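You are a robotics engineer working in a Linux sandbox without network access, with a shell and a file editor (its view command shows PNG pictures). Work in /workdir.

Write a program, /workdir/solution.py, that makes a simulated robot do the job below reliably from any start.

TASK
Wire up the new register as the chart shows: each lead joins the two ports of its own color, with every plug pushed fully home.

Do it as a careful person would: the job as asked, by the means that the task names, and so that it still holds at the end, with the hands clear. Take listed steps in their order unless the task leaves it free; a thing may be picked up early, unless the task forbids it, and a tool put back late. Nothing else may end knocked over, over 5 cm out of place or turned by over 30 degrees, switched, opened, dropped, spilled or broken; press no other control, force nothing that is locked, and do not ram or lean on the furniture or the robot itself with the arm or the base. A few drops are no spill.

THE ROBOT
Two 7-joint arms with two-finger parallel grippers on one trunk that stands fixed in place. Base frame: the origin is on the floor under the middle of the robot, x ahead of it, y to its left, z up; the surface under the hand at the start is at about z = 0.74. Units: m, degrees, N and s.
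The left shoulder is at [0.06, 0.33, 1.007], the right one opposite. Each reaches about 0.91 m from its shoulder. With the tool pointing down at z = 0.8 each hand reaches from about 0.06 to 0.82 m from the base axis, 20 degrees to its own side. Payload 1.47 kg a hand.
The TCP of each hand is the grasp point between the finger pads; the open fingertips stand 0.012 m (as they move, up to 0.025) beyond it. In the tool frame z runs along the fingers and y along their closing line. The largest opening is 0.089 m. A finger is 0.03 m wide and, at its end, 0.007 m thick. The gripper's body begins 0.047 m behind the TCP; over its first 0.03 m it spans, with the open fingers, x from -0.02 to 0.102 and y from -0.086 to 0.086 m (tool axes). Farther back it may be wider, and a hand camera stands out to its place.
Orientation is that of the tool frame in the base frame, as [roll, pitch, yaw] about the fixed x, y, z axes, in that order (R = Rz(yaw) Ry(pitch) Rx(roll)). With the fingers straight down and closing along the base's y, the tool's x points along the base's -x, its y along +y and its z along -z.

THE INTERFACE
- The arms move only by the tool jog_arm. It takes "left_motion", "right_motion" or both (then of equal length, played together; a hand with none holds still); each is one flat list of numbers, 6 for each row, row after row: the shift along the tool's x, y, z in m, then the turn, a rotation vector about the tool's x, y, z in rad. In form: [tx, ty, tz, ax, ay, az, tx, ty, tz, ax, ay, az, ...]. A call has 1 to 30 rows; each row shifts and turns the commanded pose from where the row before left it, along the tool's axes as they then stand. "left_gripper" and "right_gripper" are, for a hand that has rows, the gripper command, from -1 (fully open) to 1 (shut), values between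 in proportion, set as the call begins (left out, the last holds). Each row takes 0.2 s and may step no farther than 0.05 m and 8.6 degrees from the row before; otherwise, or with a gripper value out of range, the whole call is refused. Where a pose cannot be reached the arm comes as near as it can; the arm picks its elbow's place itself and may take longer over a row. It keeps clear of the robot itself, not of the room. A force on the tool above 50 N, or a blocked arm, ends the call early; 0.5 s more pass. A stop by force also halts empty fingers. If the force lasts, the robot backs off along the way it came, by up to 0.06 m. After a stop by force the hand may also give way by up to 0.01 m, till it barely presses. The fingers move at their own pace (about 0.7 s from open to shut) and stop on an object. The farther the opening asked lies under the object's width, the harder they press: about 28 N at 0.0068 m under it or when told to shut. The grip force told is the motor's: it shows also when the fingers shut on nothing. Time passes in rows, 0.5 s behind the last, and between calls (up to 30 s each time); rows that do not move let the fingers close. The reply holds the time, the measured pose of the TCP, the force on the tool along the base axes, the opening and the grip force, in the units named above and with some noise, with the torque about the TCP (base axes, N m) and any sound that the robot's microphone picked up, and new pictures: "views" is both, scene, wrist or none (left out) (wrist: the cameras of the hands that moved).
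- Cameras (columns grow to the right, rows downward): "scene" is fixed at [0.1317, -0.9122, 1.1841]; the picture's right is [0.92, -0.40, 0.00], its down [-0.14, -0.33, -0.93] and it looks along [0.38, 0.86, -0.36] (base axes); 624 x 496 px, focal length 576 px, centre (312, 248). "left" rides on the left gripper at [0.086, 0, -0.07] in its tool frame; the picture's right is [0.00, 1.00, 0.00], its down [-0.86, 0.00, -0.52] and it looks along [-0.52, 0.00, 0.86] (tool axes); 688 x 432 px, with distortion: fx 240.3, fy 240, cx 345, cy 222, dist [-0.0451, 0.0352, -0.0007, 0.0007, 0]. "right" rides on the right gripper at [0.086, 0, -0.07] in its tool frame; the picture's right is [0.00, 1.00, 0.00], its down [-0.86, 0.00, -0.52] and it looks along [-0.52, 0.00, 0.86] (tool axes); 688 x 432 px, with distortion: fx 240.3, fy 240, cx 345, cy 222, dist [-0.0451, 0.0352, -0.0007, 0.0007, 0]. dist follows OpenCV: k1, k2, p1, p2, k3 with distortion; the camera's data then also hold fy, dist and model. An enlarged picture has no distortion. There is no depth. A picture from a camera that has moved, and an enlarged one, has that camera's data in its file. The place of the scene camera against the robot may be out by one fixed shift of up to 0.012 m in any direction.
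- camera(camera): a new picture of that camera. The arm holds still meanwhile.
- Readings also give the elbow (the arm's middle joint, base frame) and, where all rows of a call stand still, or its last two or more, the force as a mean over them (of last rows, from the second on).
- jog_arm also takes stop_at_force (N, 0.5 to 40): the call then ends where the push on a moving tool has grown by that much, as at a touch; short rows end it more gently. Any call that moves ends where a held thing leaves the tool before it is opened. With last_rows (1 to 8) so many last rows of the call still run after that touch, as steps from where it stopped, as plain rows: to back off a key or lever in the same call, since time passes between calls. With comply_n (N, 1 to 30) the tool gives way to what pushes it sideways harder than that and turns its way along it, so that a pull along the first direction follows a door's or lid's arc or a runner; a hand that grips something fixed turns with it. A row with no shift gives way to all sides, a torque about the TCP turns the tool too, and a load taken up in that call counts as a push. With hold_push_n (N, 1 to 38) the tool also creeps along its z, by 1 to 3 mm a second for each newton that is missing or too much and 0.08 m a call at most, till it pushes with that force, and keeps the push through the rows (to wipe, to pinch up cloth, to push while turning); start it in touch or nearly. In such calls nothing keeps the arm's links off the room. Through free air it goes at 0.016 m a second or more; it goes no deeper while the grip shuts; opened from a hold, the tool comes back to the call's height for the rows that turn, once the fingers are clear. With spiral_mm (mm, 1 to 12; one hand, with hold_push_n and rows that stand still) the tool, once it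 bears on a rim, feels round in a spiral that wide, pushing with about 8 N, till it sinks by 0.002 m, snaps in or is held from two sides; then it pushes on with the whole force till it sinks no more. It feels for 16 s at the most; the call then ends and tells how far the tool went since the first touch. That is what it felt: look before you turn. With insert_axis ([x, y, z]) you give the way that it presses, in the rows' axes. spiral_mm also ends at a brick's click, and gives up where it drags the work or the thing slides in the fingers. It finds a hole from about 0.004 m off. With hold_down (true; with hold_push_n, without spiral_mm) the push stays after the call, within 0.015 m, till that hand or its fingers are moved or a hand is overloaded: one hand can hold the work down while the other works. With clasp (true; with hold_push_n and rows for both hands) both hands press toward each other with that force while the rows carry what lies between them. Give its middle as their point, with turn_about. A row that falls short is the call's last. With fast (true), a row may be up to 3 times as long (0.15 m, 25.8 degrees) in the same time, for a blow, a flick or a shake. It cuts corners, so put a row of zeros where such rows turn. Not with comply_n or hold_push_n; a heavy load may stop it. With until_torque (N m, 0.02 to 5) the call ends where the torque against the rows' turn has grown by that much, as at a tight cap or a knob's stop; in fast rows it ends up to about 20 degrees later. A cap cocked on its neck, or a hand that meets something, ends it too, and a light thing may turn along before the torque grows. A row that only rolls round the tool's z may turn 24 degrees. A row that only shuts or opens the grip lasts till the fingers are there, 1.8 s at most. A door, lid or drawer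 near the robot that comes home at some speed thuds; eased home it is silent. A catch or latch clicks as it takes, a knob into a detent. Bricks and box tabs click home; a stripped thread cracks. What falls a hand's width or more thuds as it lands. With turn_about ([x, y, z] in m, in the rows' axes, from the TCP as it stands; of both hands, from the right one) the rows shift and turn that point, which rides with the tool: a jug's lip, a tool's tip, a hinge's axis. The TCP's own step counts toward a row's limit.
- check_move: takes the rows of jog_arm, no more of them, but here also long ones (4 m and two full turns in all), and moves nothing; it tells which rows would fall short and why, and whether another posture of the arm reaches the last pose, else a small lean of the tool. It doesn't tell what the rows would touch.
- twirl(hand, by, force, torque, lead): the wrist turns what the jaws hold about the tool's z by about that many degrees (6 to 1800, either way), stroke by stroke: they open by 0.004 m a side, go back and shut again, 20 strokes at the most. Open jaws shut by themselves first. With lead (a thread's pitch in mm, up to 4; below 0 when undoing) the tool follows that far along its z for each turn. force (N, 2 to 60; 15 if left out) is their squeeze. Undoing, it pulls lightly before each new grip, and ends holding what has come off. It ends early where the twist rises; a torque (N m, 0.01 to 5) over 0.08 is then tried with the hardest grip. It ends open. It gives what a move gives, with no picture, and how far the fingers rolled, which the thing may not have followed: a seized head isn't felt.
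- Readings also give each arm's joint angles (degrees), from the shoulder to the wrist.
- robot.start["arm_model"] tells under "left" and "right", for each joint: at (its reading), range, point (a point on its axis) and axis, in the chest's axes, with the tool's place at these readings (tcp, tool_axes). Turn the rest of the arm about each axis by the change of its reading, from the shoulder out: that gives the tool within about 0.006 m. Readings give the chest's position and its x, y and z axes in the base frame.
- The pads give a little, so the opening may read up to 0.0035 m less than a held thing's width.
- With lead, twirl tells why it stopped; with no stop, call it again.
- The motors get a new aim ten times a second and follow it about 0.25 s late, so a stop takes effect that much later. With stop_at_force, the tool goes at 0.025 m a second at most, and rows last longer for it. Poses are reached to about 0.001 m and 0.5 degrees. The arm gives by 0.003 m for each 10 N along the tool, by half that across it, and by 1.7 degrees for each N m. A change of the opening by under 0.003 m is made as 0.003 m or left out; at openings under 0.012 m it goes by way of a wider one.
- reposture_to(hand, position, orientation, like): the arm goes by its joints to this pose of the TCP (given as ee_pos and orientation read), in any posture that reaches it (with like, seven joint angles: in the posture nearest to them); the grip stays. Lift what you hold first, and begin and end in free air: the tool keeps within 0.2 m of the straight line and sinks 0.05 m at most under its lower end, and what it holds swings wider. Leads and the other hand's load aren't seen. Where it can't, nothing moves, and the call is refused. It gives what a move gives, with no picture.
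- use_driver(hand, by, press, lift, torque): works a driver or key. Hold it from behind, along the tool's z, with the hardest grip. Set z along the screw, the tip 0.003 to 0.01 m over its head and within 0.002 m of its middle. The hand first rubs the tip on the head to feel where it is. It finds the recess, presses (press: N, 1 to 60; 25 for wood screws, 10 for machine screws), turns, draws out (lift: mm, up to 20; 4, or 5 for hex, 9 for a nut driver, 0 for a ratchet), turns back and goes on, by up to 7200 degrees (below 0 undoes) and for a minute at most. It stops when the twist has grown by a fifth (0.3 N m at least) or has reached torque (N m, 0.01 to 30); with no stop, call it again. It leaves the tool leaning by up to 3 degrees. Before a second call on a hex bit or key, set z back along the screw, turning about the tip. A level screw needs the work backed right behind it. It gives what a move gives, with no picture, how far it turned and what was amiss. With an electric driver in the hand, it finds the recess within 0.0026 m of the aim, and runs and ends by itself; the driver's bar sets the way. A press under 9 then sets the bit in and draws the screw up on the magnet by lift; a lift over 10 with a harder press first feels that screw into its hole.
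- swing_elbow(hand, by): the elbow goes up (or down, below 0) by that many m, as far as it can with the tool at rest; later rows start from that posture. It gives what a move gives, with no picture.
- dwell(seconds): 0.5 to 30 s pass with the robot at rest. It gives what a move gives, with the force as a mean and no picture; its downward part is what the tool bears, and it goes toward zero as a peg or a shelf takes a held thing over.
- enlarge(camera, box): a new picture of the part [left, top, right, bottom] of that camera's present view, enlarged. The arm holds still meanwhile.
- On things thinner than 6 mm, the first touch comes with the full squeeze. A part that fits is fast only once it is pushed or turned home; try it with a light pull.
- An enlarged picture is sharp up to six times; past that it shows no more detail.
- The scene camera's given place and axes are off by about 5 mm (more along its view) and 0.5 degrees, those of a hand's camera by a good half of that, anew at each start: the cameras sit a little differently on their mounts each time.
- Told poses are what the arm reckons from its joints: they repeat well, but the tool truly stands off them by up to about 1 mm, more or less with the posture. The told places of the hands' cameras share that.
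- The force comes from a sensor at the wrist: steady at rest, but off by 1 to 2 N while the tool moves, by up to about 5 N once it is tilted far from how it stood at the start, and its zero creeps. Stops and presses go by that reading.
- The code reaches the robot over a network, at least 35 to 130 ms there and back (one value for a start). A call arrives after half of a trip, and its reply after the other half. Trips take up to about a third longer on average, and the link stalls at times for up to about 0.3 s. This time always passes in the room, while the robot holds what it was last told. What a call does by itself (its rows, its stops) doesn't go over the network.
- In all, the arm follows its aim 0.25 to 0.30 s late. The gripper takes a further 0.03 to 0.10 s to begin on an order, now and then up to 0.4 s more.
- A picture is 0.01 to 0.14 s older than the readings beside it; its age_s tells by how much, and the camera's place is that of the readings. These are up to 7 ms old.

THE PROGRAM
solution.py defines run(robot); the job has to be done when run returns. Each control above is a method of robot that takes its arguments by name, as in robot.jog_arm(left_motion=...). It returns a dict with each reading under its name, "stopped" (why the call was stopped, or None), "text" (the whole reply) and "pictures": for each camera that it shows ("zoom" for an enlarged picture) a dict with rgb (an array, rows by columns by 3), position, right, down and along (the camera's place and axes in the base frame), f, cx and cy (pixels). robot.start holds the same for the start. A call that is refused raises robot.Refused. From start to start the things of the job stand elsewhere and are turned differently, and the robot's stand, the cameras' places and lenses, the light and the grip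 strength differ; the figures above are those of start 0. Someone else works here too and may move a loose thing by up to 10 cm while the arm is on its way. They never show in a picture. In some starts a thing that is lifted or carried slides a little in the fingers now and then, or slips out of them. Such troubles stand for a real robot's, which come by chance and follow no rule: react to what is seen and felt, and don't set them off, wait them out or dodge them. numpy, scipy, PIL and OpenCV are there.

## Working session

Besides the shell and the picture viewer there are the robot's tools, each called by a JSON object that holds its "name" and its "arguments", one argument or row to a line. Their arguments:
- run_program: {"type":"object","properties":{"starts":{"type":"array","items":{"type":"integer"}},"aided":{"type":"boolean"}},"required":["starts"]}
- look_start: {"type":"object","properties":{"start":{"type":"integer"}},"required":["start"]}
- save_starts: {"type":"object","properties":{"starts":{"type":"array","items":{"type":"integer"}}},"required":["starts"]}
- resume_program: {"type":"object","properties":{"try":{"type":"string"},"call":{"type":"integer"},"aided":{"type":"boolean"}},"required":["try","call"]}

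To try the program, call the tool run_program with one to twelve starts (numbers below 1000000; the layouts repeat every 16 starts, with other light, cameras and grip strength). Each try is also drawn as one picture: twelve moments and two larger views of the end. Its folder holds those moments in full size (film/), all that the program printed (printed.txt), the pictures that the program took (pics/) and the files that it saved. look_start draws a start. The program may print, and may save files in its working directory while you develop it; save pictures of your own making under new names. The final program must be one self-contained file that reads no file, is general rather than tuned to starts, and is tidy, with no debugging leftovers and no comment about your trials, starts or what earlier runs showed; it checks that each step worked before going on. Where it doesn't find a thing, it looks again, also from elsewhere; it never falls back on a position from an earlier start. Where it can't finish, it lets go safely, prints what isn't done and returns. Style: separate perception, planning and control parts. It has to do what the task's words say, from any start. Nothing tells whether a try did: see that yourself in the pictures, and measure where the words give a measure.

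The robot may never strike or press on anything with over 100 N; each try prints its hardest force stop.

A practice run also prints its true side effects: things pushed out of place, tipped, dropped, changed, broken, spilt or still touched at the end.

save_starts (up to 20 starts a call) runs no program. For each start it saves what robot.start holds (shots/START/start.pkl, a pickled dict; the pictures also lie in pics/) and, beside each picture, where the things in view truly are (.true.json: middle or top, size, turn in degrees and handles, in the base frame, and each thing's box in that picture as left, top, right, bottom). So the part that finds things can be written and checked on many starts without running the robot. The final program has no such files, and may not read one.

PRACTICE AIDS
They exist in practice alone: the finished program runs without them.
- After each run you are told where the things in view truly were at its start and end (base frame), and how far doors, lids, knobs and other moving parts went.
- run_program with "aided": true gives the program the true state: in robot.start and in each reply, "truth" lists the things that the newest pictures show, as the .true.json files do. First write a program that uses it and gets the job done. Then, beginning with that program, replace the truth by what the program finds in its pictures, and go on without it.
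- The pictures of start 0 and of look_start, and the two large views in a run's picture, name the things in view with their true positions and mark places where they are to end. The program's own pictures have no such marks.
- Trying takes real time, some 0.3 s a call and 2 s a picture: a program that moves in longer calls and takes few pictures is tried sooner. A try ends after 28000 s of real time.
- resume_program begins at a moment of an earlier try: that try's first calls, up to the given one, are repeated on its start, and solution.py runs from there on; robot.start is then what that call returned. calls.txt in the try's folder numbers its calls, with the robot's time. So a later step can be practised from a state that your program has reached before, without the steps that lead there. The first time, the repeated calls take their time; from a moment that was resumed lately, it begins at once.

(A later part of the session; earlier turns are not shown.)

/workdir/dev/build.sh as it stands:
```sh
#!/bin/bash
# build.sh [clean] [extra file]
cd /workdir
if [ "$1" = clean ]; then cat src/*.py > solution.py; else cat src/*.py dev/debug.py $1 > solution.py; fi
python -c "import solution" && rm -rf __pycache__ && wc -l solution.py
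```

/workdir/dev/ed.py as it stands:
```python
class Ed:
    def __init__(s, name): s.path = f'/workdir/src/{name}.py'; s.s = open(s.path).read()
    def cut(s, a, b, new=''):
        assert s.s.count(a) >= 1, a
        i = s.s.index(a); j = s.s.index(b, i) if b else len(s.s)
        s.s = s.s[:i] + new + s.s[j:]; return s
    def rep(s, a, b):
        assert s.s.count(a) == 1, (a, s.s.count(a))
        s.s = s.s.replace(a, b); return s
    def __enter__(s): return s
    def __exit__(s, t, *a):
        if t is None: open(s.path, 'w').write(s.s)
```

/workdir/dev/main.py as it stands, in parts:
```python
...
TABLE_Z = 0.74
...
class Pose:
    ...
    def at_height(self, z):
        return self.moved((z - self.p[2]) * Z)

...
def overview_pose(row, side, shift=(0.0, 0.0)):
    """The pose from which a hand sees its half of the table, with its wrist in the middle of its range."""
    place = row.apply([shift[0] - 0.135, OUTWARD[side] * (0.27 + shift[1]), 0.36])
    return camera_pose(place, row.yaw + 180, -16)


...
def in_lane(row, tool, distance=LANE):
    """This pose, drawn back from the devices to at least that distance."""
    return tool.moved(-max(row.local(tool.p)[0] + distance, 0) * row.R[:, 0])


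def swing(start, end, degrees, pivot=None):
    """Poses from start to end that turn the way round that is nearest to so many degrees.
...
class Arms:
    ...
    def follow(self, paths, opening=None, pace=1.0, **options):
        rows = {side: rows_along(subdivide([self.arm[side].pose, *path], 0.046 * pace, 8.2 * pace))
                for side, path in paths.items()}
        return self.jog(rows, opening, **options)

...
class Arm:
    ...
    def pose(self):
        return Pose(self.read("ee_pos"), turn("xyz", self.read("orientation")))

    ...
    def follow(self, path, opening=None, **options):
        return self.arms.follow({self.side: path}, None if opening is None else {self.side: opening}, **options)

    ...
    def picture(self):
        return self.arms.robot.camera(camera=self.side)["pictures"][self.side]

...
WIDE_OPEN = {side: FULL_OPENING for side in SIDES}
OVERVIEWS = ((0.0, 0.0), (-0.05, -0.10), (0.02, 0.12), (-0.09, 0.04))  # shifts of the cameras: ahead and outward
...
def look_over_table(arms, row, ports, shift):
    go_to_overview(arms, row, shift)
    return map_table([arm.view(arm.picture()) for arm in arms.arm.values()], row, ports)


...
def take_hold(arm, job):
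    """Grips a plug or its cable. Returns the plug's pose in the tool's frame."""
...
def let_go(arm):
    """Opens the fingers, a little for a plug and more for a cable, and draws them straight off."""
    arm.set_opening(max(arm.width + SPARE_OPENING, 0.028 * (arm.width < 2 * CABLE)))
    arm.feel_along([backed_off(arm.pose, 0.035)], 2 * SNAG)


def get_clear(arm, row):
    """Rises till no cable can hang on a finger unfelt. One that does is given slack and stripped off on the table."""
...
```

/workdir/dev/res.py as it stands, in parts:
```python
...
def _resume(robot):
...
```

View /tmp/a.png

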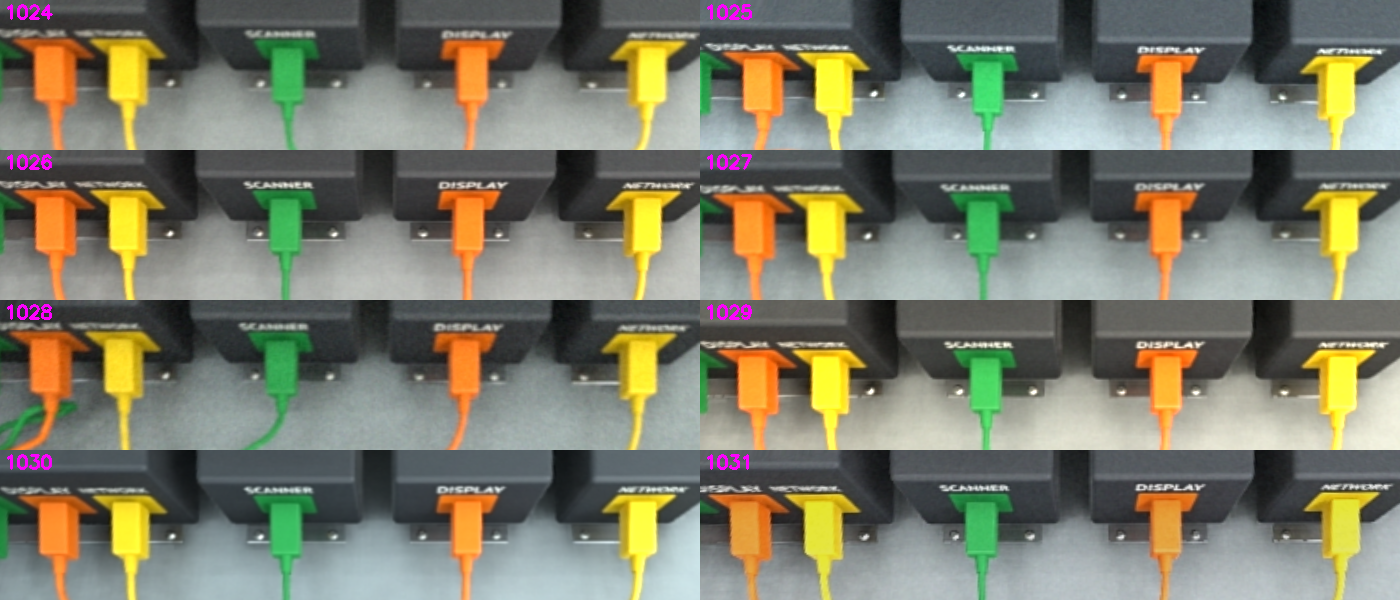

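```bash
cd /workdir && sed -n 1,194p src/50_control.py
```

```text
# ----------------------------------------------------------------------------
# Control: the arms
# ----------------------------------------------------------------------------

def rows_along(path):
    return [np.r_[start.local(end.p), start.turn_to(end)] for start, end in zip(path, path[1:])]


def motions(rows):
    """The arguments for these rows of each hand, filled up to one length."""
    count = max(map(len, rows.values()))
    return {f"{side}_motion": np.vstack([*own, np.zeros((count - len(own), 6))]).ravel().tolist()
            for side, own in rows.items()}


class Arms:
    """Both arms, with the latest readings."""

    def __init__(self, robot):
        self.robot, self.readings = robot, robot.start
        self.arm = {side: Arm(self, side) for side in SIDES}

    def jog(self, rows, opening=None, **options):
        """Plays rows, given by side. Returns whether they all ran."""
        grippers = {f"{side}_gripper": max(1 - 2 * gap / FULL_OPENING, -1) for side, gap in (opening or {}).items()}
        for first in range(0, max(map(len, rows.values())), 30):
            part = {side: own[first:first + 30] for side, own in rows.items()}
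            self.readings = self.robot.jog_arm(**motions(part), **grippers, **options)
            if self.readings["stopped"]:
                return False
        return True

    def follow(self, paths, opening=None, pace=1.0, **options):
        rows = {side: rows_along(subdivide([self.arm[side].pose, *path], 0.046 * pace, 8.2 * pace))
                for side, path in paths.items()}
        return self.jog(rows, opening, **options)

    def can_do(self, row, job):
        paths = job.paths(row, {side: arm.pose for side, arm in self.arm.items()})
        rows = {side: rows_along([self.arm[side].pose, *path]) for side, path in paths.items()}
        try:
            return "fall short" not in self.robot.check_move(**motions(rows))["text"]
        except self.robot.Refused:
            return False


class Arm:
    """One arm, with its gripper and its camera."""

    def __init__(self, arms, side):
        self.arms, self.side = arms, side
        self.lens, self.lens_pose = View(arms.readings["pictures"][side]), self.pose
        self.mount, self.gains = np.zeros(4), np.ones(3)
        self.wrist_sense = np.sign(arms.readings["arm_model"][side]["axis"][-1][2])
        self.easy_posture = None

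    def read(self, name):
        return np.array(self.arms.readings[f"{self.side}_{name}"], float)

    @property
    def pose(self):
        return Pose(self.read("ee_pos"), turn("xyz", self.read("orientation")))

    @property
    def force(self):
        return self.read("wrist_force")

    @property
    def width(self):
        return float(self.read("gripper_width"))

    @property
    def heard_snap(self):
        return "snap" in self.arms.readings.get("heard", "")

    @property
    def unwinding(self):
        """The turn about the vertical that brings the wrist to the middle of its range."""
        return -self.wrist_sense * self.read("joint angles")[-1]

    def has_lost(self, width):
        """Whether the fingers have shut farther since they held something of this width."""
        return self.width < width - 0.002

    def follow(self, path, opening=None, **options):
        return self.arms.follow({self.side: path}, None if opening is None else {self.side: opening}, **options)

    def feel_along(self, path, force):
        """Follows a path till a force of this size stops the hand and stays. Returns whether it got to the end."""
        rest, width = self.force, self.width
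        poses = subdivide([self.pose, *path], 0.045, 8)[1:]
        for _ in range(4):
            if self.follow(poses, stop_at_force=force):
                return True
            gaps = [np.dot(self.pose.gap_to(pose), (1, 0.002)) for pose in poses]
            if np.linalg.norm(self.force - rest) > 0.5 * force or self.has_lost(width) or gaps[-1] < 0.0025:
                break
            poses = poses[min(np.argmin(gaps) + 1, len(poses) - 1):]
        return False

    def nudge(self, shift, rotation=np.zeros(3), **options):
        """Moves the arm's aim by one small step, given in the base's axes."""
        R = self.pose.R
        return self.arms.jog({self.side: [np.r_[shift @ R, rotation @ R]]}, **options)

    def reposture(self, pose):
        """Goes to a pose, if possible in the arm's usual posture."""
        orientation = Rotation.from_matrix(pose.R).as_euler("xyz", degrees=True).tolist()
        try:
            self.arms.readings = self.arms.robot.reposture_to(
                hand=self.side, position=pose.p.tolist(), orientation=orientation, like=self.easy_posture.tolist())
        except self.arms.robot.Refused:
            self.follow([pose])

    def set_opening(self, opening):
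        self.arms.jog({self.side: [np.zeros(6)] * 2}, {self.side: opening})

    def view(self, picture):
        return View(picture, self.mount, self.gains)

    def picture(self):
        return self.arms.robot.camera(camera=self.side)["pictures"][self.side]

    def enlarged(self, points):
        """An enlarged picture that takes in these points."""
        pixels = self.lens.project(self.lens_pose.apply(self.pose.local(points.reshape(-1, 3))))
        pixels = np.clip(pixels, 0, self.lens.rgb.shape[1::-1])
        box = np.r_[np.floor(pixels.min(0)), np.ceil(pixels.max(0))].astype(int).tolist()
        return self.arms.robot.enlarge(camera=self.side, box=box)["pictures"]["zoom"]


# ----------------------------------------------------------------------------
# Control: looking
# ----------------------------------------------------------------------------

GOOD_FIT = 0.85
WIDE_OPEN = {side: FULL_OPENING for side in SIDES}
OVERVIEWS = ((0.0, 0.0), (-0.05, -0.10), (0.02, 0.12), (-0.09, 0.04))  # shifts of the cameras: ahead and outward


def calibrate(arms):
    """Finds each camera's colour cast and true mount from its open fingers, seen against the table."""
    round_the_fingertips = [(0.045, 0.07, 0.03), (0.045, -0.07, 0.03), (-0.025, 0.06, 0.0), (-0.025, -0.06, 0.0)]
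    best_fit = dict.fromkeys(SIDES, 0.0)
    for x, y in ((0.30, 0.22), (0.24, 0.12), (0.26, 0.32), (0.22, 0.40)):
        arms.follow({side: [camera_pose((x, y * OUTWARD[side], TABLE_Z + 0.34), 0, -12)] for side in SIDES}, WIDE_OPEN)
        for side, arm in arms.arm.items():
            if best_fit[side] < GOOD_FIT:
                picture = arm.enlarged(arm.pose.apply(round_the_fingertips))
                mount, fit = camera_mount(picture, arm.pose, arm.width)
                if fit > best_fit[side]:
                    best_fit[side], arm.mount, arm.gains = fit, mount, colour_gains(picture)
        if min(best_fit.values()) >= GOOD_FIT:
            return


def survey(arms):
    """Looks at the devices' fronts from more and more places till all ports are found. Returns them and their row."""
    views, found = [], None
    for x, left, right in ((0.30, 0.22, -0.32), (0.36, 0.05, -0.48), (0.36, 0.36, -0.14), (0.26, 0.14, -0.24)):
        places = {"left": (x, left, TABLE_Z + 0.31), "right": (x, right, TABLE_Z + 0.31)}
        arms.follow({side: [camera_pose(place, 0, 20)] for side, place in places.items()})
        views += [arm.view(arm.picture()) for arm in arms.arm.values()]
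        found = find_ports(views)
        if found and len(found[0]) == 2 * len(SHAPES):
            break
    return found


def go_to_overview(arms, row, shift=OVERVIEWS[0]):
    """Brings both hands to their overviews, in their usual postures."""
    def path(arm):
        drawn_back = in_lane(row, arm.pose.at_height(max(arm.pose.p[2], TABLE_Z + 0.13)), 0.14)
        return [drawn_back, *swing(drawn_back, goals[arm.side], arm.unwinding)]

    goals = {side: overview_pose(row, side, shift) for side in SIDES}
    if not arms.follow({side: path(arm) for side, arm in arms.arm.items()}, WIDE_OPEN):
        for arm in arms.arm.values():
            get_clear(arm, row)
        arms.follow({side: path(arm) for side, arm in arms.arm.items()}, WIDE_OPEN)
    for side, arm in arms.arm.items():
        joints = arm.read("joint angles")
        distance, degrees = arm.pose.gap_to(goals[side])
        if arm.easy_posture is None:
            arm.easy_posture = joints
        if distance > 0.02 or degrees > 8 or np.abs(joints - arm.easy_posture).max() > 30:
            arm.reposture(goals[side])


def look_over_table(arms, row, ports, shift):
    go_to_overview(arms, row, shift)
    return map_table([arm.view(arm.picture()) for arm in arms.arm.values()], row, ports)
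```

```bash
cd /workdir && for f in $(grep -l "passed its limit" runs/0*/log.txt); do echo "== $f"; n=$(grep -n "passed its limit" $f | head -1 | cut -d: -f1); head -$n $f | grep "^choose_job" | tail -1 | cut -c1-170; sed -n "$((n-4)),$((n+2))p" $f | sed 's/q\[[^]]*\]//g' | cut -c1-290; done | tail -60
```

```text
   #409 t767.1 jog1 R [620.2, -74.9, 769.4] [-179.9, 5.1, 145.2] F[-1.5, 0.5, 1.9] w27.0   
   #410 t768.3 jog2 R [619.6, -74.9, 769.6] [-179.8, 5.0, 145.2] F[-2.4, 0.4, 1.1] w17.1  {'right_gripper': 1.0}  
take_hold: w 0.0171 z 0.7696 [-5.7, 0.0, 23.2] [-180.0, -5.0, -180.0] (0.0s)
   #411 t770.7 jog2 R [617.4, -74.0, 804.1] [-179.8, 4.5, 145.4] F[-3.0, 1.6, -0.9] w17.1  {'stop_at_force': 6.0}  stopped in row 2 (right hand): the force on the tool passed its limit at 50 N (the readings are from after the stop); the commanded pose is now the measured one
   #412 t771.7 jog1 R [617.3, -74.6, 806.0] [-179.9, 4.7, 145.3] F[-1.8, 0.9, 0.2] w17.1 {'stop_at_force': 6.0}  stopped in row 1 (right hand): the force on the tool changed by as much as was asked; the commanded pose now lies on the row's line, as far along as the tool got
   #413 t773.1 jog1 R [617.4, -74.7, 812.4] [-179.8, 4.2, 145.6] F[-2.3, 1.0, 0.2] w17.9 {'stop_at_force': 6.0}  stopped in row 1 (right hand): the force on the tool changed by as much as was asked; the commanded pose now lies on the row's line, as far along as the tool got
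== runs/023_start4/log.txt
choose_job: right blue[534.0, -65.0]h82 CABLE[479.0, -210.0] t0 rev c1.15 -> PlugMove [459.0, -95.0]h82 turns 47 -0 cost 0.01 (0.1s)
   #520 t855.5 jog9 R [405.1, -240.9, 768.2] [-180.0, 0.1, 47.0] F[0.1, -0.2, 4.2] w2.9  {'stop_at_force': 6.0}  
   #521 t857.6 jog2 R [405.2, -240.9, 768.7] [-180.0, 0.1, 47.0] F[-0.8, 1.0, 1.5] w27.9  {'right_gripper': 0.371}  
   #522 t859.6 jog1 R [404.8, -240.6, 802.2] [-180.0, 0.1, 47.0] F[0.2, 0.7, -0.1] w27.9 {'stop_at_force': 12.0}  
do_job: OK (0.3s)
   #523 t862.9 jog13 L [371.8, 294.9, 1007.7] [-179.6, -15.7, 0.1] F[0.0, -0.5, 0.1] w88.9  R [407.1, -272.8, 918.5] [-177.7, -16.7, 30.0] F[4.3, 10.7, -5.1] w79.2  {'left_gripper': -1.0, 'right_gripper': -1.0}  stopped in row 9 (right hand): the force on the tool passed its limit at 67 N 
   #524 t864.4 rep0 L [401.9, 172.1, 1008.9] [180.0, -15.9, -0.1] F[-0.2, 0.0, 0.2] w88.9  {'hand': 'left', 'position': [0.40162557505439506, 0.1724451577308079, 1.0090068686840559], 'orientation': [180.0, -15.999999999999996, -0.12191555464651886], 'like': [5.1, -32.9, 20.4, 142.8, 5.6, 5
   #525 t866.6 rep0 R [400.1, -367.2, 1008.6] [179.9, -16.1, -0.1] F[-0.3, 0.6, -0.1] w80.3  {'hand': 'right', 'position': [0.4004765488889531, -0.3675536198038002, 1.0090068686840559], 'orientation': [180.0, -15.999999999999996, -0.12191555464651886], 'like': [11.6, -41.5, -15.9, 149.0, -
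== runs/027_start20/log.txt
choose_job: right yellow[354.0, -258.0]h81 body[353.0, -263.0] t5 c0.44 -> Insertion [584.0, -210.0]h0 turns -99 -81 cost 0.65 (0.3s)
   #220 t361.2 jog1 R [573.1, -210.6, 795.3] [180.0, 4.5, -180.0] F[-32.0, -0.2, 5.2] w16.8   
   #221 t362.0 jog1 R [574.2, -210.4, 795.6] [179.8, 4.4, -179.9] F[-34.2, -0.3, 5.2] w16.8   
   #222 t362.9 jog1 R [574.6, -210.4, 795.5] [179.9, 4.5, -179.9] F[-37.9, 0.2, 4.9] w16.8   
   #223 t363.7 jog1 R [577.4, -210.4, 795.7] [179.9, 4.6, -179.9] F[-34.9, -0.2, 4.6] w16.8   
   #224 t364.8 jog1 R [582.6, -210.2, 796.6] [-180.0, 4.9, -180.0] F[-1.6, 0.4, 0.3] w17.1  snap stopped in row 1 (right hand): the force on the tool passed its limit at 50 N (the readings are from after the stop); the commanded pose is now the measured one
   #225 t365.7 jog1 R [582.7, -210.2, 796.7] [-180.0, 4.8, 180.0] F[-6.4, 0.2, 1.9] w17.1   
   #226 t366.5 jog1 R [582.6, -210.2, 796.6] [180.0, 5.0, 180.0] F[-0.4, 0.3, -0.3] w17.1   
== runs/029_start39/log.txt
choose_job: right orange[505.0, -106.0]h70 body[503.0, -110.0] t5 c3.76 -> Insertion [582.0, -216.0]h0 turns -110 -70 cost 0.66 (0.1s)
   #382 t626.5 jog1 R [575.4, -215.1, 799.2] [179.8, 4.3, -179.9] F[-37.9, -0.6, 4.2] w16.8   
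   #383 t627.4 jog1 R [577.0, -215.0, 798.6] [179.9, 4.7, -179.7] F[-37.0, -0.7, 1.4] w16.8   
   #384 t628.2 jog1 R [579.6, -215.0, 798.1] [179.9, 4.6, -179.8] F[-36.7, -0.7, 0.5] w16.8   
   #385 t629.0 jog1 R [579.9, -214.9, 798.0] [-179.8, 4.6, -179.9] F[-38.4, -0.8, 0.3] w16.8   
   #386 t630.1 jog1 R [583.2, -215.0, 798.1] [-179.7, 4.4, -179.8] F[-5.3, -0.3, 2.3] w16.8   stopped in row 1 (right hand): the force on the tool passed its limit at 50 N (the readings are from after the stop); the commanded pose is now the measured one
   #387 t631.0 jog1 R [583.1, -215.0, 798.0] [-179.7, 4.5, -179.8] F[-8.9, -1.0, 2.5] w16.8   
   #388 t631.8 jog1 R [583.1, -215.0, 798.0] [-179.8, 4.4, -179.8] F[-13.5, -0.5, 4.9] w16.8   
== runs/032_start77/log.txt
choose_job: left blue[497.0, -161.0]h57 body[494.0, -165.0] t5 e0 c0.50 -> Tow [534.0, 335.0]h-0 turns -122 -57 cost 0.17 (1.1s)
   #185 enlarge {'camera': 'left', 'box': [294, 82, 473, 296]} [(433, 688, 3)]
look_at_grip: blue[496.0, -161.0]h57 obs 1.84 moved [-0.4, 0.5, 0.0] [0.0, 0.0, 0.1] (0.4s)
   #186 t331.7 jog2 L [488.7, -164.5, 809.1] [-166.7, 5.0, -121.7] F[0.1, 0.1, -0.4] w22.8  {'left_gripper': 0.483}  
   #187 t333.8 jog1 L [488.6, -163.6, 774.3] [-167.3, 4.8, -122.3] F[0.4, 0.1, -0.3] w22.8 {'stop_at_force': 4.0}  
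   #188 t335.1 jog2 L [488.9, -163.7, 775.3] [-167.2, 4.8, -122.3] F[0.5, 0.3, 1.3] w0.0  {'left_gripper': 1.0}  stopped in row 2 (left hand): the force on the tool passed its limit at 50 N (the readings are from after the stop); the commanded pose is now the measured one
take_hold: SETBACK the fingers did not get a clean hold
   #189 t336.4 jog2 L [488.1, -163.7, 774.9] [-167.3, 4.8, -122.3] F[0.3, 0.1, -0.4] w28.0  {'left_gripper': 0.371}  
== runs/053_start177/log.txt
choose_job: right green[535.0, -141.0]h97 body[535.0, -141.0] t5 e0 c0.00 -> Drag [460.0, -140.0]h-0 turns 180 0 cost 0.18 (0.1s)
   #8 t876.5 jog1 R [532.8, -141.3, 775.7] [179.9, 4.9, 179.8] F[0.5, -0.1, 0.1] w0.0 {'stop_at_force': 4.0}  stopped in row 1 (right hand): the force on the tool changed by as much as was asked; the commanded pose now lies on the row's line, as far along as the tool got
   #9 t877.5 jog1 R [532.9, -141.2, 775.8] [179.9, 4.9, 179.9] F[0.2, 0.2, -0.2] w0.0 {'stop_at_force': 4.0}  stopped in row 1 (right hand): the force on the tool changed by as much as was asked; the commanded pose now lies on the row's line, as far along as the tool got
   #10 t878.5 jog1 R [533.0, -141.2, 775.8] [179.9, 4.9, 179.8] F[0.4, -0.1, -0.2] w0.0 {'stop_at_force': 4.0}  stopped in row 1 (right hand): the force on the tool changed by as much as was asked; the commanded pose now lies on the row's line, as far along as the tool got
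   #11 t880.2 jog6 R [510.4, -140.7, 774.4] [179.8, 5.5, 179.7] F[2.4, -0.7, 5.6] w0.0  {'hold_push_n': 6.0}  
   #12 t881.6 jog6 R [506.0, -140.5, 774.2] [179.8, 5.2, 179.8] F[-0.3, 0.4, 0.9] w0.0  {'hold_push_n': 6.0}  stopped in row 4 (right hand): the force on the tool passed its limit at 50 N (the readings are from after the stop); the commanded pose is now the measured one
   #13 t883.4 jog6 R [482.2, -140.5, 768.4] [179.7, 5.4, 179.8] F[0.3, -0.1, -0.1] w0.0  {'hold_push_n': 6.0}  
   #14 t884.3 jog2 R [475.6, -141.1, 832.8] [179.7, 5.5, 179.7] F[0.2, -0.1, -0.5] w0.0    
== runs/062_start220/log.txt
choose_job: right green[405.0, -225.0]h89 body[405.0, -230.0] s0 t5 e0 c1.12 -> Insertion [534.0, -307.0]h-0 turns -91 -89 cost 0.50 (1.8s)
   #162 t264.3 jog1 R [524.5, -305.4, 802.0] [179.8, -2.3, 179.8] F[-27.0, 0.6, 8.8] w17.9   
   #163 t265.3 jog1 R [526.4, -304.9, 802.0] [-180.0, -2.3, 179.7] F[-25.8, 0.0, 5.5] w17.9   
   #164 t266.3 jog1 R [526.7, -305.0, 801.9] [-179.9, -1.9, 179.8] F[-27.1, 0.3, 4.8] w17.9   
   #165 t267.1 jog1 R [527.2, -305.0, 802.1] [180.0, -2.3, 179.5] F[-30.4, 0.5, 5.2] w17.9   
   #166 t268.2 jog1 R [534.5, -305.3, 805.4] [179.4, 0.2, 179.9] F[-2.7, -0.5, 6.7] w0.0  snap stopped in row 1 (right hand): the force on the tool passed its limit at 56 N (the readings are from after the stop); the commanded pose is now the measured one
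   #167 t269.0 jog1 R [534.5, -305.2, 805.4] [179.5, 0.2, 179.9] F[-1.2, -0.2, 7.7] w0.0   
   #168 t270.0 jog1 R [533.2, -304.9, 805.5] [179.6, -0.1, 179.9] F[1.4, 0.5, 2.9] w0.0   stopped in row 1 (right hand): the held thing left the tool; the commanded pose is now the measured one
```

```bash
cd /workdir && ls runs/082_start1025 runs/082_start1025/film; awk '{print NF}' runs/082_start1025/calls.txt | sort | uniq -c; cat runs/082_start1025/pics/100*.json | head -30
```

```text
runs/082_start1025:
calls.txt
film
film.png
pics
printed.txt
solution.py

runs/082_start1025/film:
00_0s.png
01_56s.png
02_106s.png
03_149s.png
04_224s.png
05_336s.png
06_538s.png
07_761s.png
08_998s.png
09_1179s.png
10_1399s.png
11_1632s.png
    892 4cat: 'runs/082_start1025/pics/100*.json': No such file or directory
```

```bash
cd /workdir && cat > dev/calls.py <<'E'
import sys
L=[l.split() for l in open(f'/workdir/runs/{sys.argv[1]}/calls.txt')]
t0=0; line=''; prev=''
for n,t,_,k in L:
    d=float(t)-t0; t0=float(t)
    if not line: line=f'{n}@{t0:.0f}: '
    line+={'jog_arm':f'{d:.1f} ','enlarge':'E ','camera':'C ','check_move':'k','reposture_to':'R '}.get(k,k)
    if k=='camera' and prev=='camera': print(line); line=''; k=''
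    prev=k
print(line)
E
python dev/calls.py 082_start1025 | sed 's/k\+/k/g' | cut -c1-420
```

```text
1@1: 1.3 E E 1.9 C C 
7@12: 8.4 C C 
10@19: k4.2 E 1.8 2.7 0.8 1.2 E 3.8 16.7 E 2.3 0.8 0.8 0.8 0.8 0.9 0.8 0.8 0.8 0.8 0.8 0.8 0.8 0.8 1.2 2.0 6.5 C C 
40@79: k4.0 E 1.8 2.6 0.8 1.4 E 3.5 12.7 E 1.8 0.7 0.9 0.8 0.8 0.8 0.8 0.8 0.8 0.8 0.8 0.9 0.8 0.8 0.8 0.8 0.8 0.8 0.8 1.7 2.0 7.1 R C C 
76@141: k4.2 E 1.7 2.6 0.8 1.2 E 3.8 10.0 E 2.4 1.3 0.9 0.8 0.9 0.8 0.9 0.8 0.8 0.8 0.8 0.9 0.8 0.8 0.8 0.9 0.8 0.8 0.8 1.2 2.0 6.4 C C 
111@197: k4.0 E 1.7 2.5 1.6 1.2 E 3.7 11.9 E 2.3 0.8 0.8 0.9 0.8 0.8 0.8 0.8 0.8 0.8 0.8 0.8 0.8 0.9 0.8 0.8 0.8 1.2 2.0 6.7 R C C 
145@258: k3.3 E 3.6 C C 
154@270: k3.0 E 1.4 2.4 1.3 2.0 3.3 C C 
167@289: k4.2 E 2.0 2.5 0.9 1.4 E 3.8 32.5 E 1.9 0.8 0.9 0.8 0.8 0.8 0.8 0.8 0.8 0.8 0.8 0.8 0.9 0.8 0.9 0.8 0.8 0.8 0.8 1.0 1.2 2.0 6.4 C C 
203@369: k3.0 E 1.4 2.5 1.0 1.0 1.1 1.2 3.7 6.8 1.4 2.0 9.5 3.6 C C 
223@412: k4.3 E 1.8 2.1 1.5 E 3.8 8.5 E 2.0 0.8 0.8 0.9 0.8 0.8 0.8 0.8 0.8 0.8 0.8 0.8 0.8 0.8 0.8 0.8 0.9 0.8 0.8 0.8 0.8 0.8 0.8 0.8 1.7 2.0 6.4 C C 
262@469: k3.2 E 1.5 2.7 1.2 3.8 9.5 1.2 2.0 9.5 3.4 R C C 
280@513: k3.0 E 1.4 2.5 1.1 1.0 1.0 1.2 3.7 9.9 1.5 2.0 9.5 4.0 C C 
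300@560: k5.3 E 1.7 3.0 1.4 E 3.7 35.4 E 2.1 0.8 0.8 0.9 0.8 0.8 0.8 0.8 0.8 0.8 0.9 0.8 0.8 0.8 0.8 0.8 0.8 0.8 0.8 1.4 2.0 6.5 C C 
334@640: k2.2 E 1.5 2.5 1.0 1.1 1.0 1.2 3.7 12.9 1.2 2.0 9.5 2.8 C C 
354@687: k4.1 E 1.6 2.6 0.8 1.2 E 3.7 14.8 E 2.4 0.8 0.8 0.8 0.8 0.9 0.8 0.9 0.8 0.8 0.8 0.8 0.8 0.9 0.8 0.8 1.2 2.0 6.4 C C 
386@743: k4.1 E 1.5 2.1 1.4 1.1 0.8 1.2 E 5.1 15.2 E 2.0 0.9 0.8 0.8 0.8 0.8 0.8 0.8 0.9 0.8 0.8 0.9 0.8 0.8 0.8 1.3 2.0 6.4 C C 
419@802: k4.7 E 1.7 2.5 1.6 1.2 E 3.7 7.7 E 2.1 0.8 0.8 0.9 0.7 0.9 0.8 0.8 0.8 0.8 0.9 0.8 1.0 0.8 0.8 0.8 1.2 2.1 6.4 R C C 
452@855: k3.8 E 2.4 2.5 0.8 1.2 E 3.8 18.8 E 2.5 1.1 0.8 0.9 0.8 0.8 0.8 0.8 0.8 0.8 0.9 1.0 0.9 0.8 0.8 0.8 1.2 2.0 6.4 C C 
484@915: k6.3 E 1.7 2.0 1.4 0.8 1.8 4.7 5.1 3.0 2.9 1.2 2.0 9.4 6.0 R C C 
506@966: k3.5 E 3.9 C C 
512@976: k3.3 E 1.6 2.4 1.1 1.1 1.0 1.2 3.8 6.6 1.6 2.0 9.5 3.6 C C 
532@1016: k4.0 E 4.5 R C C 
539@1028: k4.0 E 1.4 2.5 1.1 1.0 1.0 1.4 3.7 10.1 1.4 2.0 9.5 4.4 C C 
559@1073: k6.8 E 1.9 2.0 3.4 1.2 0.8 1.2 1.4 2.1 2.2 1.4 1.4 1.0 1.1 1.1 4.2 1.6 10.9 6.0 C C 
582@1126: k7.6 1.0 E 2.0 2.1 2.9 0.8 1.2 1.3 2.0 1.2 1.2 7.3 7.4 0.8 R C C 
601@1170: 2.5 C C 
604@1173: 2.7 C C 
607@1175: k4.0 E 1.5 2.5 0.8 1.2 E 3.6 9.4 E 1.7 0.8 0.8 0.8 0.9 0.8 0.8 0.8 1.0 0.8 0.8 0.8 0.8 0.9 0.8 1.2 2.1 6.4 C C 
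638@1222: k2.3 E 1.6 2.3 0.8 1.2 2.0 2.4 C C 
649@1237: k3.1 E 1.5 2.5 1.1 1.1 1.1 1.2 3.8 6.7 1.2 2.1 9.5 5.2 C C 
669@1279: k3.8 E 2.2 2.5 1.0 1.2 3.8 6.2 1.2 2.0 9.6 3.8 R C C 
688@1320: k3.4 E 1.5 2.5 1.1 1.1 1.1 1.3 3.7 7.9 1.2 2.0 9.5 4.9 C C 
708@1363: k6.1 E 1.5 2.5 0.8 1.2 E 3.7 19.6 E 2.7 0.8 0.8 0.8 0.9 0.8 0.8 0.8 0.9 0.8 0.8 0.8 0.8 0.8 0.8 0.8 0.9 0.8 1.6 2.0 6.6 C C 
742@1426: k7.1 1.0 2.0 1.2 0.8 0.8 0.8 0.8 0.9 0.8 1.2 2.0 k2.4 1.0 2.1 1.2 0.8 0.8 0.9 0.8 1.2 2.0 k2.2 1.1 2.0 1.2 0.8 0.8 0.8 0.8 0.8 0.8 1.2 2.0 k2.2 1.2 2.0 1.2 0.8 0.8 0.8 0.8 1.2 2.1 6.4 k7.3 1.8 2.8 1.2 0.8 0.8 1.6 2.1 2.0 k6.6 4.7 1.0 2.0 1.2 0.8 0.8 0.8 0.8 1.4 2.1 k2.4 1.2 2.0 1.4 0.8 0.8 0.8 0.8 0.8 1.2 2.1 k2.4 1.2 2.0 1.2 0.8 0.8 0.8 0.8 1.2 2.0 k2.4 1.2 2.0 1.2 0.8 0.8 0.8 0.9 0.8 0.8 0.8 0.8 0.9 1.2 2
```

```bash
cd /workdir && python dev/calls.py 082_start1028 | sed 's/k\+/k/g; s/\(0\.[789] \)\{3,\}/~ /g' | cut -c1-200 | head -60; echo; python dev/calls.py 073_start1011 | sed 's/k\+/k/g; s/\(0\.[789] \)\{3,\}/~ /g' | cut -c1-160
```

```text
1@2: 1.5 E E 2.0 C C 
7@13: 8.4 C C 
10@20: k4.0 E 1.8 2.0 1.4 0.8 1.2 E 5.3 14.0 E 2.1 ~ 1.2 2.0 6.4 C C 
45@83: k7.7 0.8 E 1.8 2.0 2.6 0.8 1.2 E 6.3 13.3 E 1.5 ~ 1.2 2.0 6.4 R C C 
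82@153: k4.1 E 1.6 2.0 1.2 E 3.8 10.4 E 2.3 ~ 1.2 2.0 6.4 R C C 
115@208: k4.0 E 1.7 2.1 1.2 E 3.8 8.6 E 2.1 ~ 1.1 1.2 2.0 6.9 R C C 
145@263: k4.2 E 1.8 2.1 1.2 E 4.0 31.6 E 2.2 ~ 1.2 2.0 6.4 C C 
178@339: k6.8 E 1.6 2.2 1.4 0.8 1.4 1.2 2.0 6.6 R R C C 
193@371: k6.6 E 1.8 2.0 1.4 0.8 1.4 4.8 7.1 1.2 2.0 6.2 C C 
211@411: k3.2 E 1.6 2.0 1.2 E 3.8 7.5 4.0 E 2.2 ~ 1.7 2.0 6.4 R C C 
246@467: k4.0 E 1.5 2.6 1.1 1.1 0.8 1.4 4.5 8.5 1.5 2.0 9.5 3.6 C C 
266@515: k3.1 E 1.4 2.6 1.2 3.7 4.0 2.2 3.0 1.4 2.0 9.3 3.4 C C 
285@556: k3.1 E 1.4 2.5 1.2 3.8 5.5 1.0 1.0 1.0 1.4 2.1 9.1 3.6 C C 
305@599: k5.2 E 2.0 2.0 3.8 1.0 1.1 1.0 1.0 0.8 1.2 1.2 2.0 5.2 C C 
322@631: k4.2 E 1.7 2.6 0.8 1.2 E 3.8 33.8 E 1.9 ~ 1.2 2.0 6.4 C C 
355@708: k7.3 0.9 E 1.7 2.0 1.8 0.8 1.2 1.2 2.0 2.4 1.4 1.3 1.1 1.0 1.1 5.0 1.6 10.7 6.6 0.8 C C 
379@763: 2.6 C C 
382@766: 2.7 C C 
385@771: k5.2 E 1.5 2.6 0.8 1.2 E 3.7 18.0 E 2.0 0.8 1.0 ~ 1.2 2.0 6.4 R C C 
423@838: k3.2 E 1.6 2.0 1.9 0.9 1.2 1.2 0.8 1.2 1.2 0.9 1.2 1.2 2.0 3.5 C C 
442@866: k4.2 E 1.7 2.0 1.4 0.8 1.3 E 5.3 9.8 E 2.1 ~ 1.0 ~ 1.2 2.1 6.3 C C 
483@926: k4.1 E 1.5 2.2 1.2 E 3.6 8.2 E 1.9 ~ 1.2 2.0 6.4 C C 
516@975: k4.1 E 1.6 2.2 1.2 E 3.6 23.9 E 2.2 ~ 1.2 2.0 6.4 R C C 
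548@1040: k3.0 E 1.4 2.6 1.0 1.1 1.2 3.7 8.4 1.2 2.0 9.5 3.2 C C 
567@1081: k3.2 E 1.6 E 1.6 2.0 1.2 1.4 2.0 3.2 C C 
580@1099: k3.1 E 1.4 2.5 1.1 1.8 3.7 3.8 1.4 2.0 9.5 3.6 C C 
598@1136: k3.0 E 1.4 E 1.6 2.3 1.4 1.6 2.0 3.2 C C 
614@1155: k6.8 1.2 E 1.6 2.0 2.2 0.8 1.4 3.2 1.4 1.1 1.2 1.2 1.2 1.1 1.3 1.1 1.2 2.0 10.2 6.6 1.0 C C 
642@1207: k7.0 E 1.6 1.2 1.1 1.0 1.0 0.8 1.3 2.0 6.4 C C 
656@1232: k6.6 E 1.6 1.3 1.0 1.0 0.8 1.2 2.0 6.4 C C 
672@1257: k3.2 E 3.5 C C 
681@1268: 4.5 E 2.2 E 1.4 E 3.0 k6.5 E 1.6 1.9 0.8 1.2 2.0 6.6 C C 
702@1303: k7.3 E 1.7 1.2 1.0 1.0 1.1 0.9 1.2 2.0 6.4 C C 
719@1329: k3.2 E 1.8 E 1.6 2.0 1.2 1.2 2.0 3.2 C C 
735@1348: k5.8 E 1.2 E 1.4 2.5 1.1 1.4 3.7 9.3 1.2 2.0 9.5 5.8 C C 
758@1396: k3.9 E 1.7 2.0 1.4 0.8 1.2 1.2 2.0 4.0 C C 
771@1416: k5.8 E 1.5 2.3 1.2 3.4 10.4 1.3 6.6 1.0 2.6 1.2 1.2 2.0 4.8 3.2 9.3 E 2.1 ~ 1.2 2.0 6.4 R C C 
815@1508: k5.8 E 1.4 2.5 1.0 1.0 1.1 1.2 3.7 2.2 1.4 1.6 1.4 1.4 1.2 2.6 2.3 2.0 2.1 1.2 1.2 4.0 1.2 10.9 5.4 C C 
846@1570: k6.7 0.8 E 1.5 2.0 1.4 0.8 1.4 E 5.3 4.3 2.8 6.3 1.2 2.0 9.4 7.1 0.8 C C 
867@1626: k3.0 E 1.3 2.6 1.1 1.1 1.4 3.7 4.5 1.4 2.0 9.4 4.2 C C 
886@1664: k5.4 E 2.3 2.0 1.4 1.1 1.1 1.1 1.1 0.8 1.4 E 2.9 1.3 1.2 2.0 2.0 5.4 R C C 
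908@1702: k3.0 E 1.5 2.5 1.1 1.2 3.7 5.9 1.4 2.0 9.5 4.2 C C 
926@1740: k3.0 E 1.4 2.5 1.2 3.8 4.7 1.4 2.0 9.5 4.0 C C 
943@1776: k3.0 E 1.6 2.6 1.1 1.1 1.1 2.0 3.7 7.8 1.2 2.0 9.4 4.0 C C 
963@1820: k3.8 E 1.5 2.5 1.1 1.0 1.2 1.2 3.7 2.3 1.4 1.8 1.3 1.4 2.9 2.0 2.0 9.4 4.4 C C 
988@1866: k6.2 E 1.9 1.9 1.4 0.8 1.2 E 1.9 1.0 1.2 E 6.4 1.0 1.2 4.3 4.9 E 2.3 ~ E 5.3 2.9 1.2 2.0 9.3 6.0 C C 
1041@1953: k2.2 E 1.5 2.6 1.0 1.1 1.1 1.2 3.7 5.1 1.5 2.0 9.5 3.3 C C 
1061@1990: k6.7 E 1.6 1.9 1.5 0.8 1.2 E 4.8 7.5 E 1.8 ~ 1.2 2.0 6.5 C C 
1099@2045: k7.4 1.1 2.0 1.2 0.8 0.8 1.6 2.1 2.0 k2.4 1.0 2.0 1.2 ~ 1.2 2.0 k2.7 1.0 2.0 1.2 ~ 1.2 2.0 k2.9 1.8 2.0 1.2 ~ 1.2 2.0 6.4 R k6.5 1.0 2.1 1.4 ~ 1.2 2.0 k6.7 4.3 1.0 2.1 1.2 ~ 1.2 2.0 k3.0 1.


1@2: 1.5 E E 1.8 C C 
7@12: 8.4 C C 
10@19: k4.0 E 2.0 2.1 1.2 E 3.8 18.6 E 2.1 ~ 1.2 2.0 6.4 C C 
43@82: k4.0 E 1.6 2.2 1.2 E 3.8 10.3 E 2.5 ~ 1.0 ~ 1.2 2.0 6.4 C C 
73@134: k4.0 E 1.7 2.1 1.2 E 3.6 7.0 E 2.5 ~ 1.6 2.0 6.4 C C 
105@182: k3.2 E 1.7 2.2 1.2 E 3.6 15.5 E 1.9 ~ 1.2 2.0 6.4 R C C 
138@241: k3.2 E 1.8 2.2 1.2 3.2 9.0 1.2 2.0 3.8 R C C 
155@275: k3.1 E 1.7 2.0 1.4 0.7 1.2 E 5.3 26.7 E 2.4 ~ 1.1 2.0 6.6 R C C 
190@348: k5.2 E 1.8 2.2 1.2 E 3.7 14.3 E 2.1 ~ 1.3 2.0 6.4 C C 
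220@404: k5.0 E 1.9 2.1 2.0 E 3.6 41.0 E 2.1 ~ 1.6 2.0 6.4 C C 
251@487: k3.8 E 1.5 2.5 1.0 1.2 3.7 4.4 1.3 2.0 9.6 4.2 C C 
269@527: k4.9 E 1.8 2.0 3.0 1.0 1.1 1.2 2.0 3.5 1.4 1.4 1.1 1.8 6.0 2.7 3.9 1.9 4.8 1.4 10.8 3.4 R C C 
295@594: 2.7 C C 
298@596: 2.6 C C 
301@601: k4.0 E 1.7 1.9 1.5 0.7 1.2 E 5.2 9.4 E 2.1 ~ 1.1 2.0 6.4 C C 
337@657: k5.0 E 1.2 E 1.4 2.7 1.2 3.7 4.9 1.2 2.0 9.5 5.2 R R C C 
358@702: k5.1 E 1.7 2.0 1.4 0.8 1.2 E 5.3 29.3 E 2.1 ~ 1.2 2.0 6.4 C C 
389@776: k5.1 E 1.5 2.2 1.2 E 3.8 18.2 E 2.2 ~ 1.2 2.0 6.6 C C 
421@836: k3.3 E 1.6 2.1 1.2 E 3.7 11.4 E 2.2 ~ 1.0 ~ 1.2 2.0 6.4 C C 
455@888: k4.0 E 1.6 2.0 1.3 0.8 1.2 E 5.2 19.5 E 2.2 ~ 1.2 2.0 6.3 R R C C 
490@953: k4.7 E 1.6 2.4 1.2 3.7 5.9 2.3 2.0 10.5 4.8 C C 
507@994: k3.3 E 1.6 2.2 1.4 E 3.7 22.7 E 2.3 ~ 1.2 2.0 6.4 C C 
539@1055: k5.0 E 1.7 2.4 1.3 1.2 3.7 6.3 1.1 2.0 10.6 4.8 C C 
557@1097: k4.7 E 1.7 2.8 1.4 0.8 1.3 E 5.1 14.7 E 1.9 ~ 1.2 2.0 6.4 R C C 
594@1158: k6.4 1.8 2.0 2.0 ~ 1.2 2.0 k2.1 1.2 1.9 1.2 ~ 1.5 2.0 2.0 k2.2 1.0 2.1 1.2 ~ 1.2 2.0 6.4 R k6.4 1.2 1.9 1.2 ~ 1.2 1.9 k2.2 1.1 2.0 1.2 ~ 1.2 2.8 k6.8 
```

```bash
cd /workdir && sed -n 268,284p runs/073_start1011/calls.txt | tr '\n' ';'; cat > /tmp/np4.py <<'E'
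def _run(robot):
    arms, row, ports = _resume(robot)
    for arm in arms.arm.values(): arm.picture()
    def path(arm):
        drawn_back = in_lane(row, arm.pose.at_height(max(arm.pose.p[2], TABLE_Z + 0.13)), 0.14)
        return [drawn_back, *swing(drawn_back, overview_pose(row, arm.side), arm.unwinding)]
    arms.follow({side: path(arm) for side, arm in arms.arm.items()}, WIDE_OPEN)
    print(arms.readings['stopped'])
    for arm in arms.arm.values(): arm.picture()
E
python dev/res.py 080_1011:269:3 /tmp/np4.py
```

```text
268 522.8 s camera;269 526.7 s check_move;270 531.6 s jog_arm;271 531.6 s enlarge;272 533.4 s jog_arm;273 535.4 s jog_arm;274 538.4 s jog_arm;275 539.4 s jog_arm;276 540.5 s jog_arm;277 541.7 s jog_arm;278 543.7 s jog_arm;279 547.2 s jog_arm;280 548.6 s jog_arm;281 550.0 s jog_arm;282 551.1 s jog_arm;283 552.9 s jog_arm;284 558.9 s jog_arm;2479 solution.py
```

{"name": "resume_program", "arguments": {
  "try": "073_start1011",
  "call": 278,
  "aided": true
}}

```text
start 1011: the program ran to its end; ended at 549 s after 6 calls; force stops 1, the hardest at 56 N; side effects: blue till lead is still touched; picture: runs/083_start1011/film.png
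truly, at the start (base frame, m): white lead middle [0.584, 0.041, 0.743]; white plug middle [0.507, -0.111, 0.746], turned 164.0 degrees; white plug middle [0.553, -0.065, 0.747], turned 150.0 degrees; blue lead middle [0.634, -0.375, 0.743]; blue plug middle [0.579, -0.218, 0.745], turned 20.0 degrees; blue plug middle [0.634, -0.256, 0.745], turned 20.0 degrees; red lead middle [0.41, 0.041, 0.742]; red plug middle [0.437, -0.125, 0.745], turned -165.0 degrees; red plug middle [0.461, -0.063, 0.745], turned -165.0 degrees; green lead middle [0.515, -0.47, 0.743]; green plug middle [0.51, -0.302, 0.745], turned -4.0 degrees; green plug middle [0.545, -0.358, 0.745], turned -4.0 degrees; orange lead middle [0.562, 0.092, 0.745]; orange plug middle [0.62, -0.065, 0.747], turned -150.0 degrees; orange plug middle [0.632, -0.006, 0.747], turned -157.0 degrees; yellow lead middle [0.451, -0.43, 0.743]
truly, at the end (base frame, m): white lead middle [0.567, 0.084, 0.756]; white plug middle [0.494, -0.109, 0.746], turned -156.0 degrees; blue lead middle [0.608, -0.064, 0.824]; blue plug middle [0.68, -0.138, 0.78], turned -79.0 degrees; red lead middle [0.55, 0.072, 0.749]; red plug middle [0.456, -0.093, 0.745], turned 157.0 degrees; green lead middle [0.543, -0.46, 0.749]; green plug middle [0.51, -0.299, 0.745], turned -13.0 degrees; green plug middle [0.683, -0.405, 0.776], turned -90.0 degrees; orange lead middle [0.507, -0.385, 0.749]; orange plug middle [0.685, -0.515, 0.776], turned -90.0 degrees; orange plug middle [0.508, -0.163, 0.747], turned -23.0 degrees; yellow lead middle [0.493, -0.521, 0.749]; yellow plug middle [0.423, -0.299, 0.747], turned 0.0 degrees; yellow plug middle [0.685, -0.62, 0.776], turned -91.0 degrees
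stopped in row 10 (right hand): the force on the tool passed its limit at 56 N (the readings are from after the stop); the commanded pose is now the measured one
clock 548.5 calls 6
```

```bash
cd /workdir; sed 's/q\[[^]]*\]//g' runs/083*/log.txt | cut -c1-300; python - <<'E'
import glob,cv2,numpy as np
f=sorted(glob.glob('/workdir/runs/083*/pics/*.png'))[-4:]; print(f)
im=[cv2.imread(x) for x in f]; cv2.imwrite('/tmp/a.png',np.vstack([np.hstack(im[:2]),np.hstack(im[2:])]))
E
```

```text
   #1 t544.8 dwe0 L [319.6, 500.0, 1005.2] [179.7, 0.0, -0.1] F[0.1, 0.4, 0.0] w88.3  R [549.3, -146.3, 805.1] [179.9, 5.3, -126.2] F[-0.4, 1.2, -0.1] w21.1  {'seconds': 0.5}  
   #2 camera {'camera': 'left'} [(432, 688, 3)]
   #3 camera {'camera': 'right'} [(432, 688, 3)]
   #4 t548.5 jog23 L [409.7, 285.1, 1007.1] [-179.9, -15.4, 0.1] F[0.4, 0.3, 0.1] w88.3  R [529.2, -180.1, 874.3] [175.2, -13.3, -79.6] F[3.5, 6.0, -5.2] w88.8  {'left_gripper': -1.0, 'right_gripper': -1.0}  stopped in row 10 (right hand): the force on the tool passed its limit at 56 N (the readings
   #5 camera {'camera': 'left'} [(432, 688, 3)]
   #6 camera {'camera': 'right'} [(432, 688, 3)]
['/workdir/runs/083_start1011/pics/317_left.png', '/workdir/runs/083_start1011/pics/318_right.png', '/workdir/runs/083_start1011/pics/321_left.png', '/workdir/runs/083_start1011/pics/322_right.png']
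```

View /tmp/a.png

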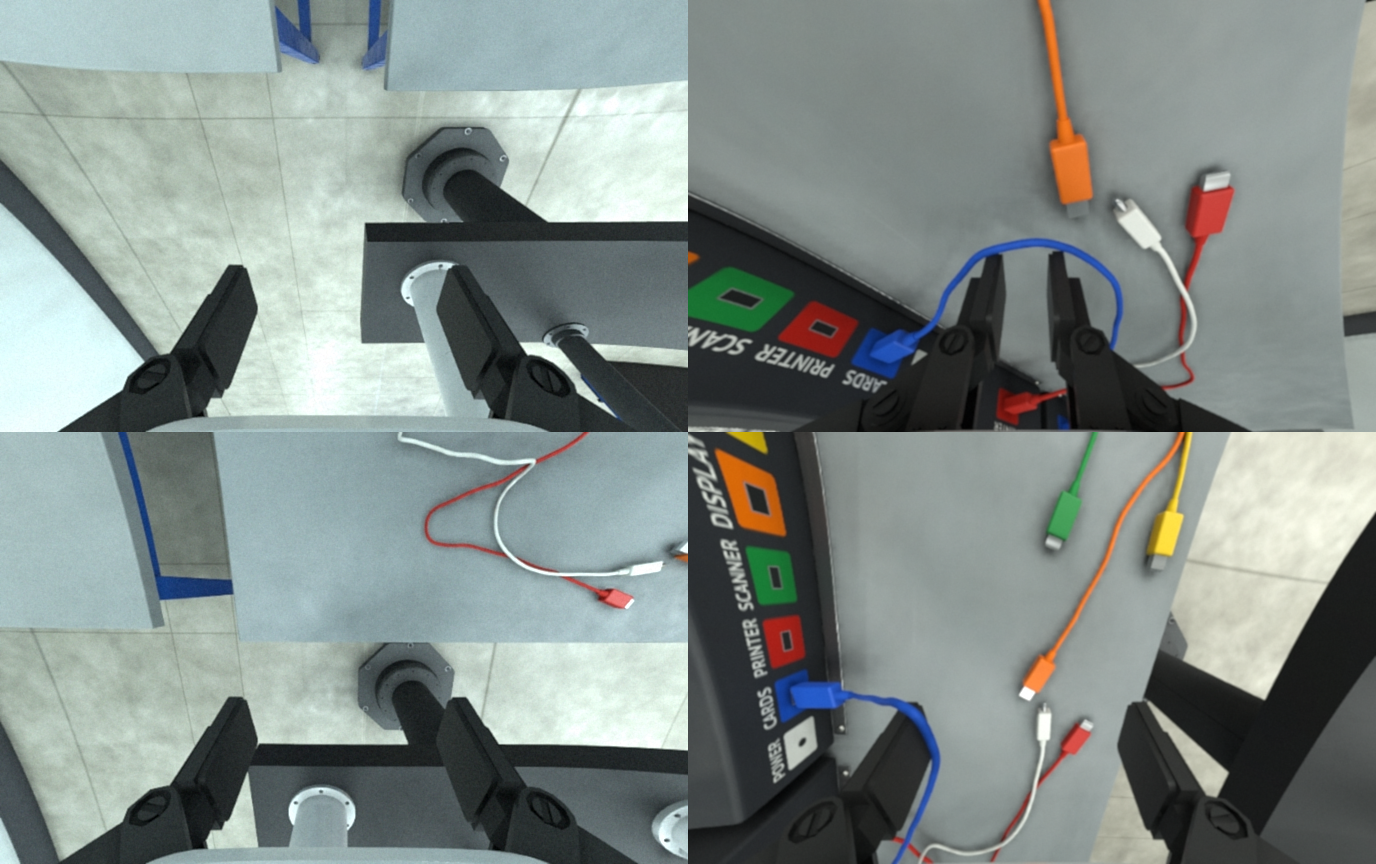

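```bash
cd /workdir && python - <<'E'
import sys; sys.path.insert(0,'dev')
from ed import Ed
with Ed('50_control') as e:
    e.rep('''        held = take_hold(arm, job)
    except (Setback, arms.robot.Refused):
        let_go(arm)
        raise
''', '''        held = take_hold(arm, job)
    except (Setback, arms.robot.Refused):
        let_go(arm)
        get_clear(arm, row)
        raise
''')
    e.rep('''    if job.grip.is_on_cable:
        get_clear(arm, row)
''', '''    if not job.ends_in_port:
        get_clear(arm, row)
''')
E
cat > /tmp/np4.py <<'E'
def _run(robot):
    arms, row, ports = _resume(robot)
    arm = arms.arm['right']; arm.picture()
    get_clear(arm, row); arm.picture()
    look_over_table(arms, row, ports, OVERVIEWS[0])
E
python dev/res.py 080_1011:269:3 /tmp/np4.py
```

```text
2476 solution.py
```

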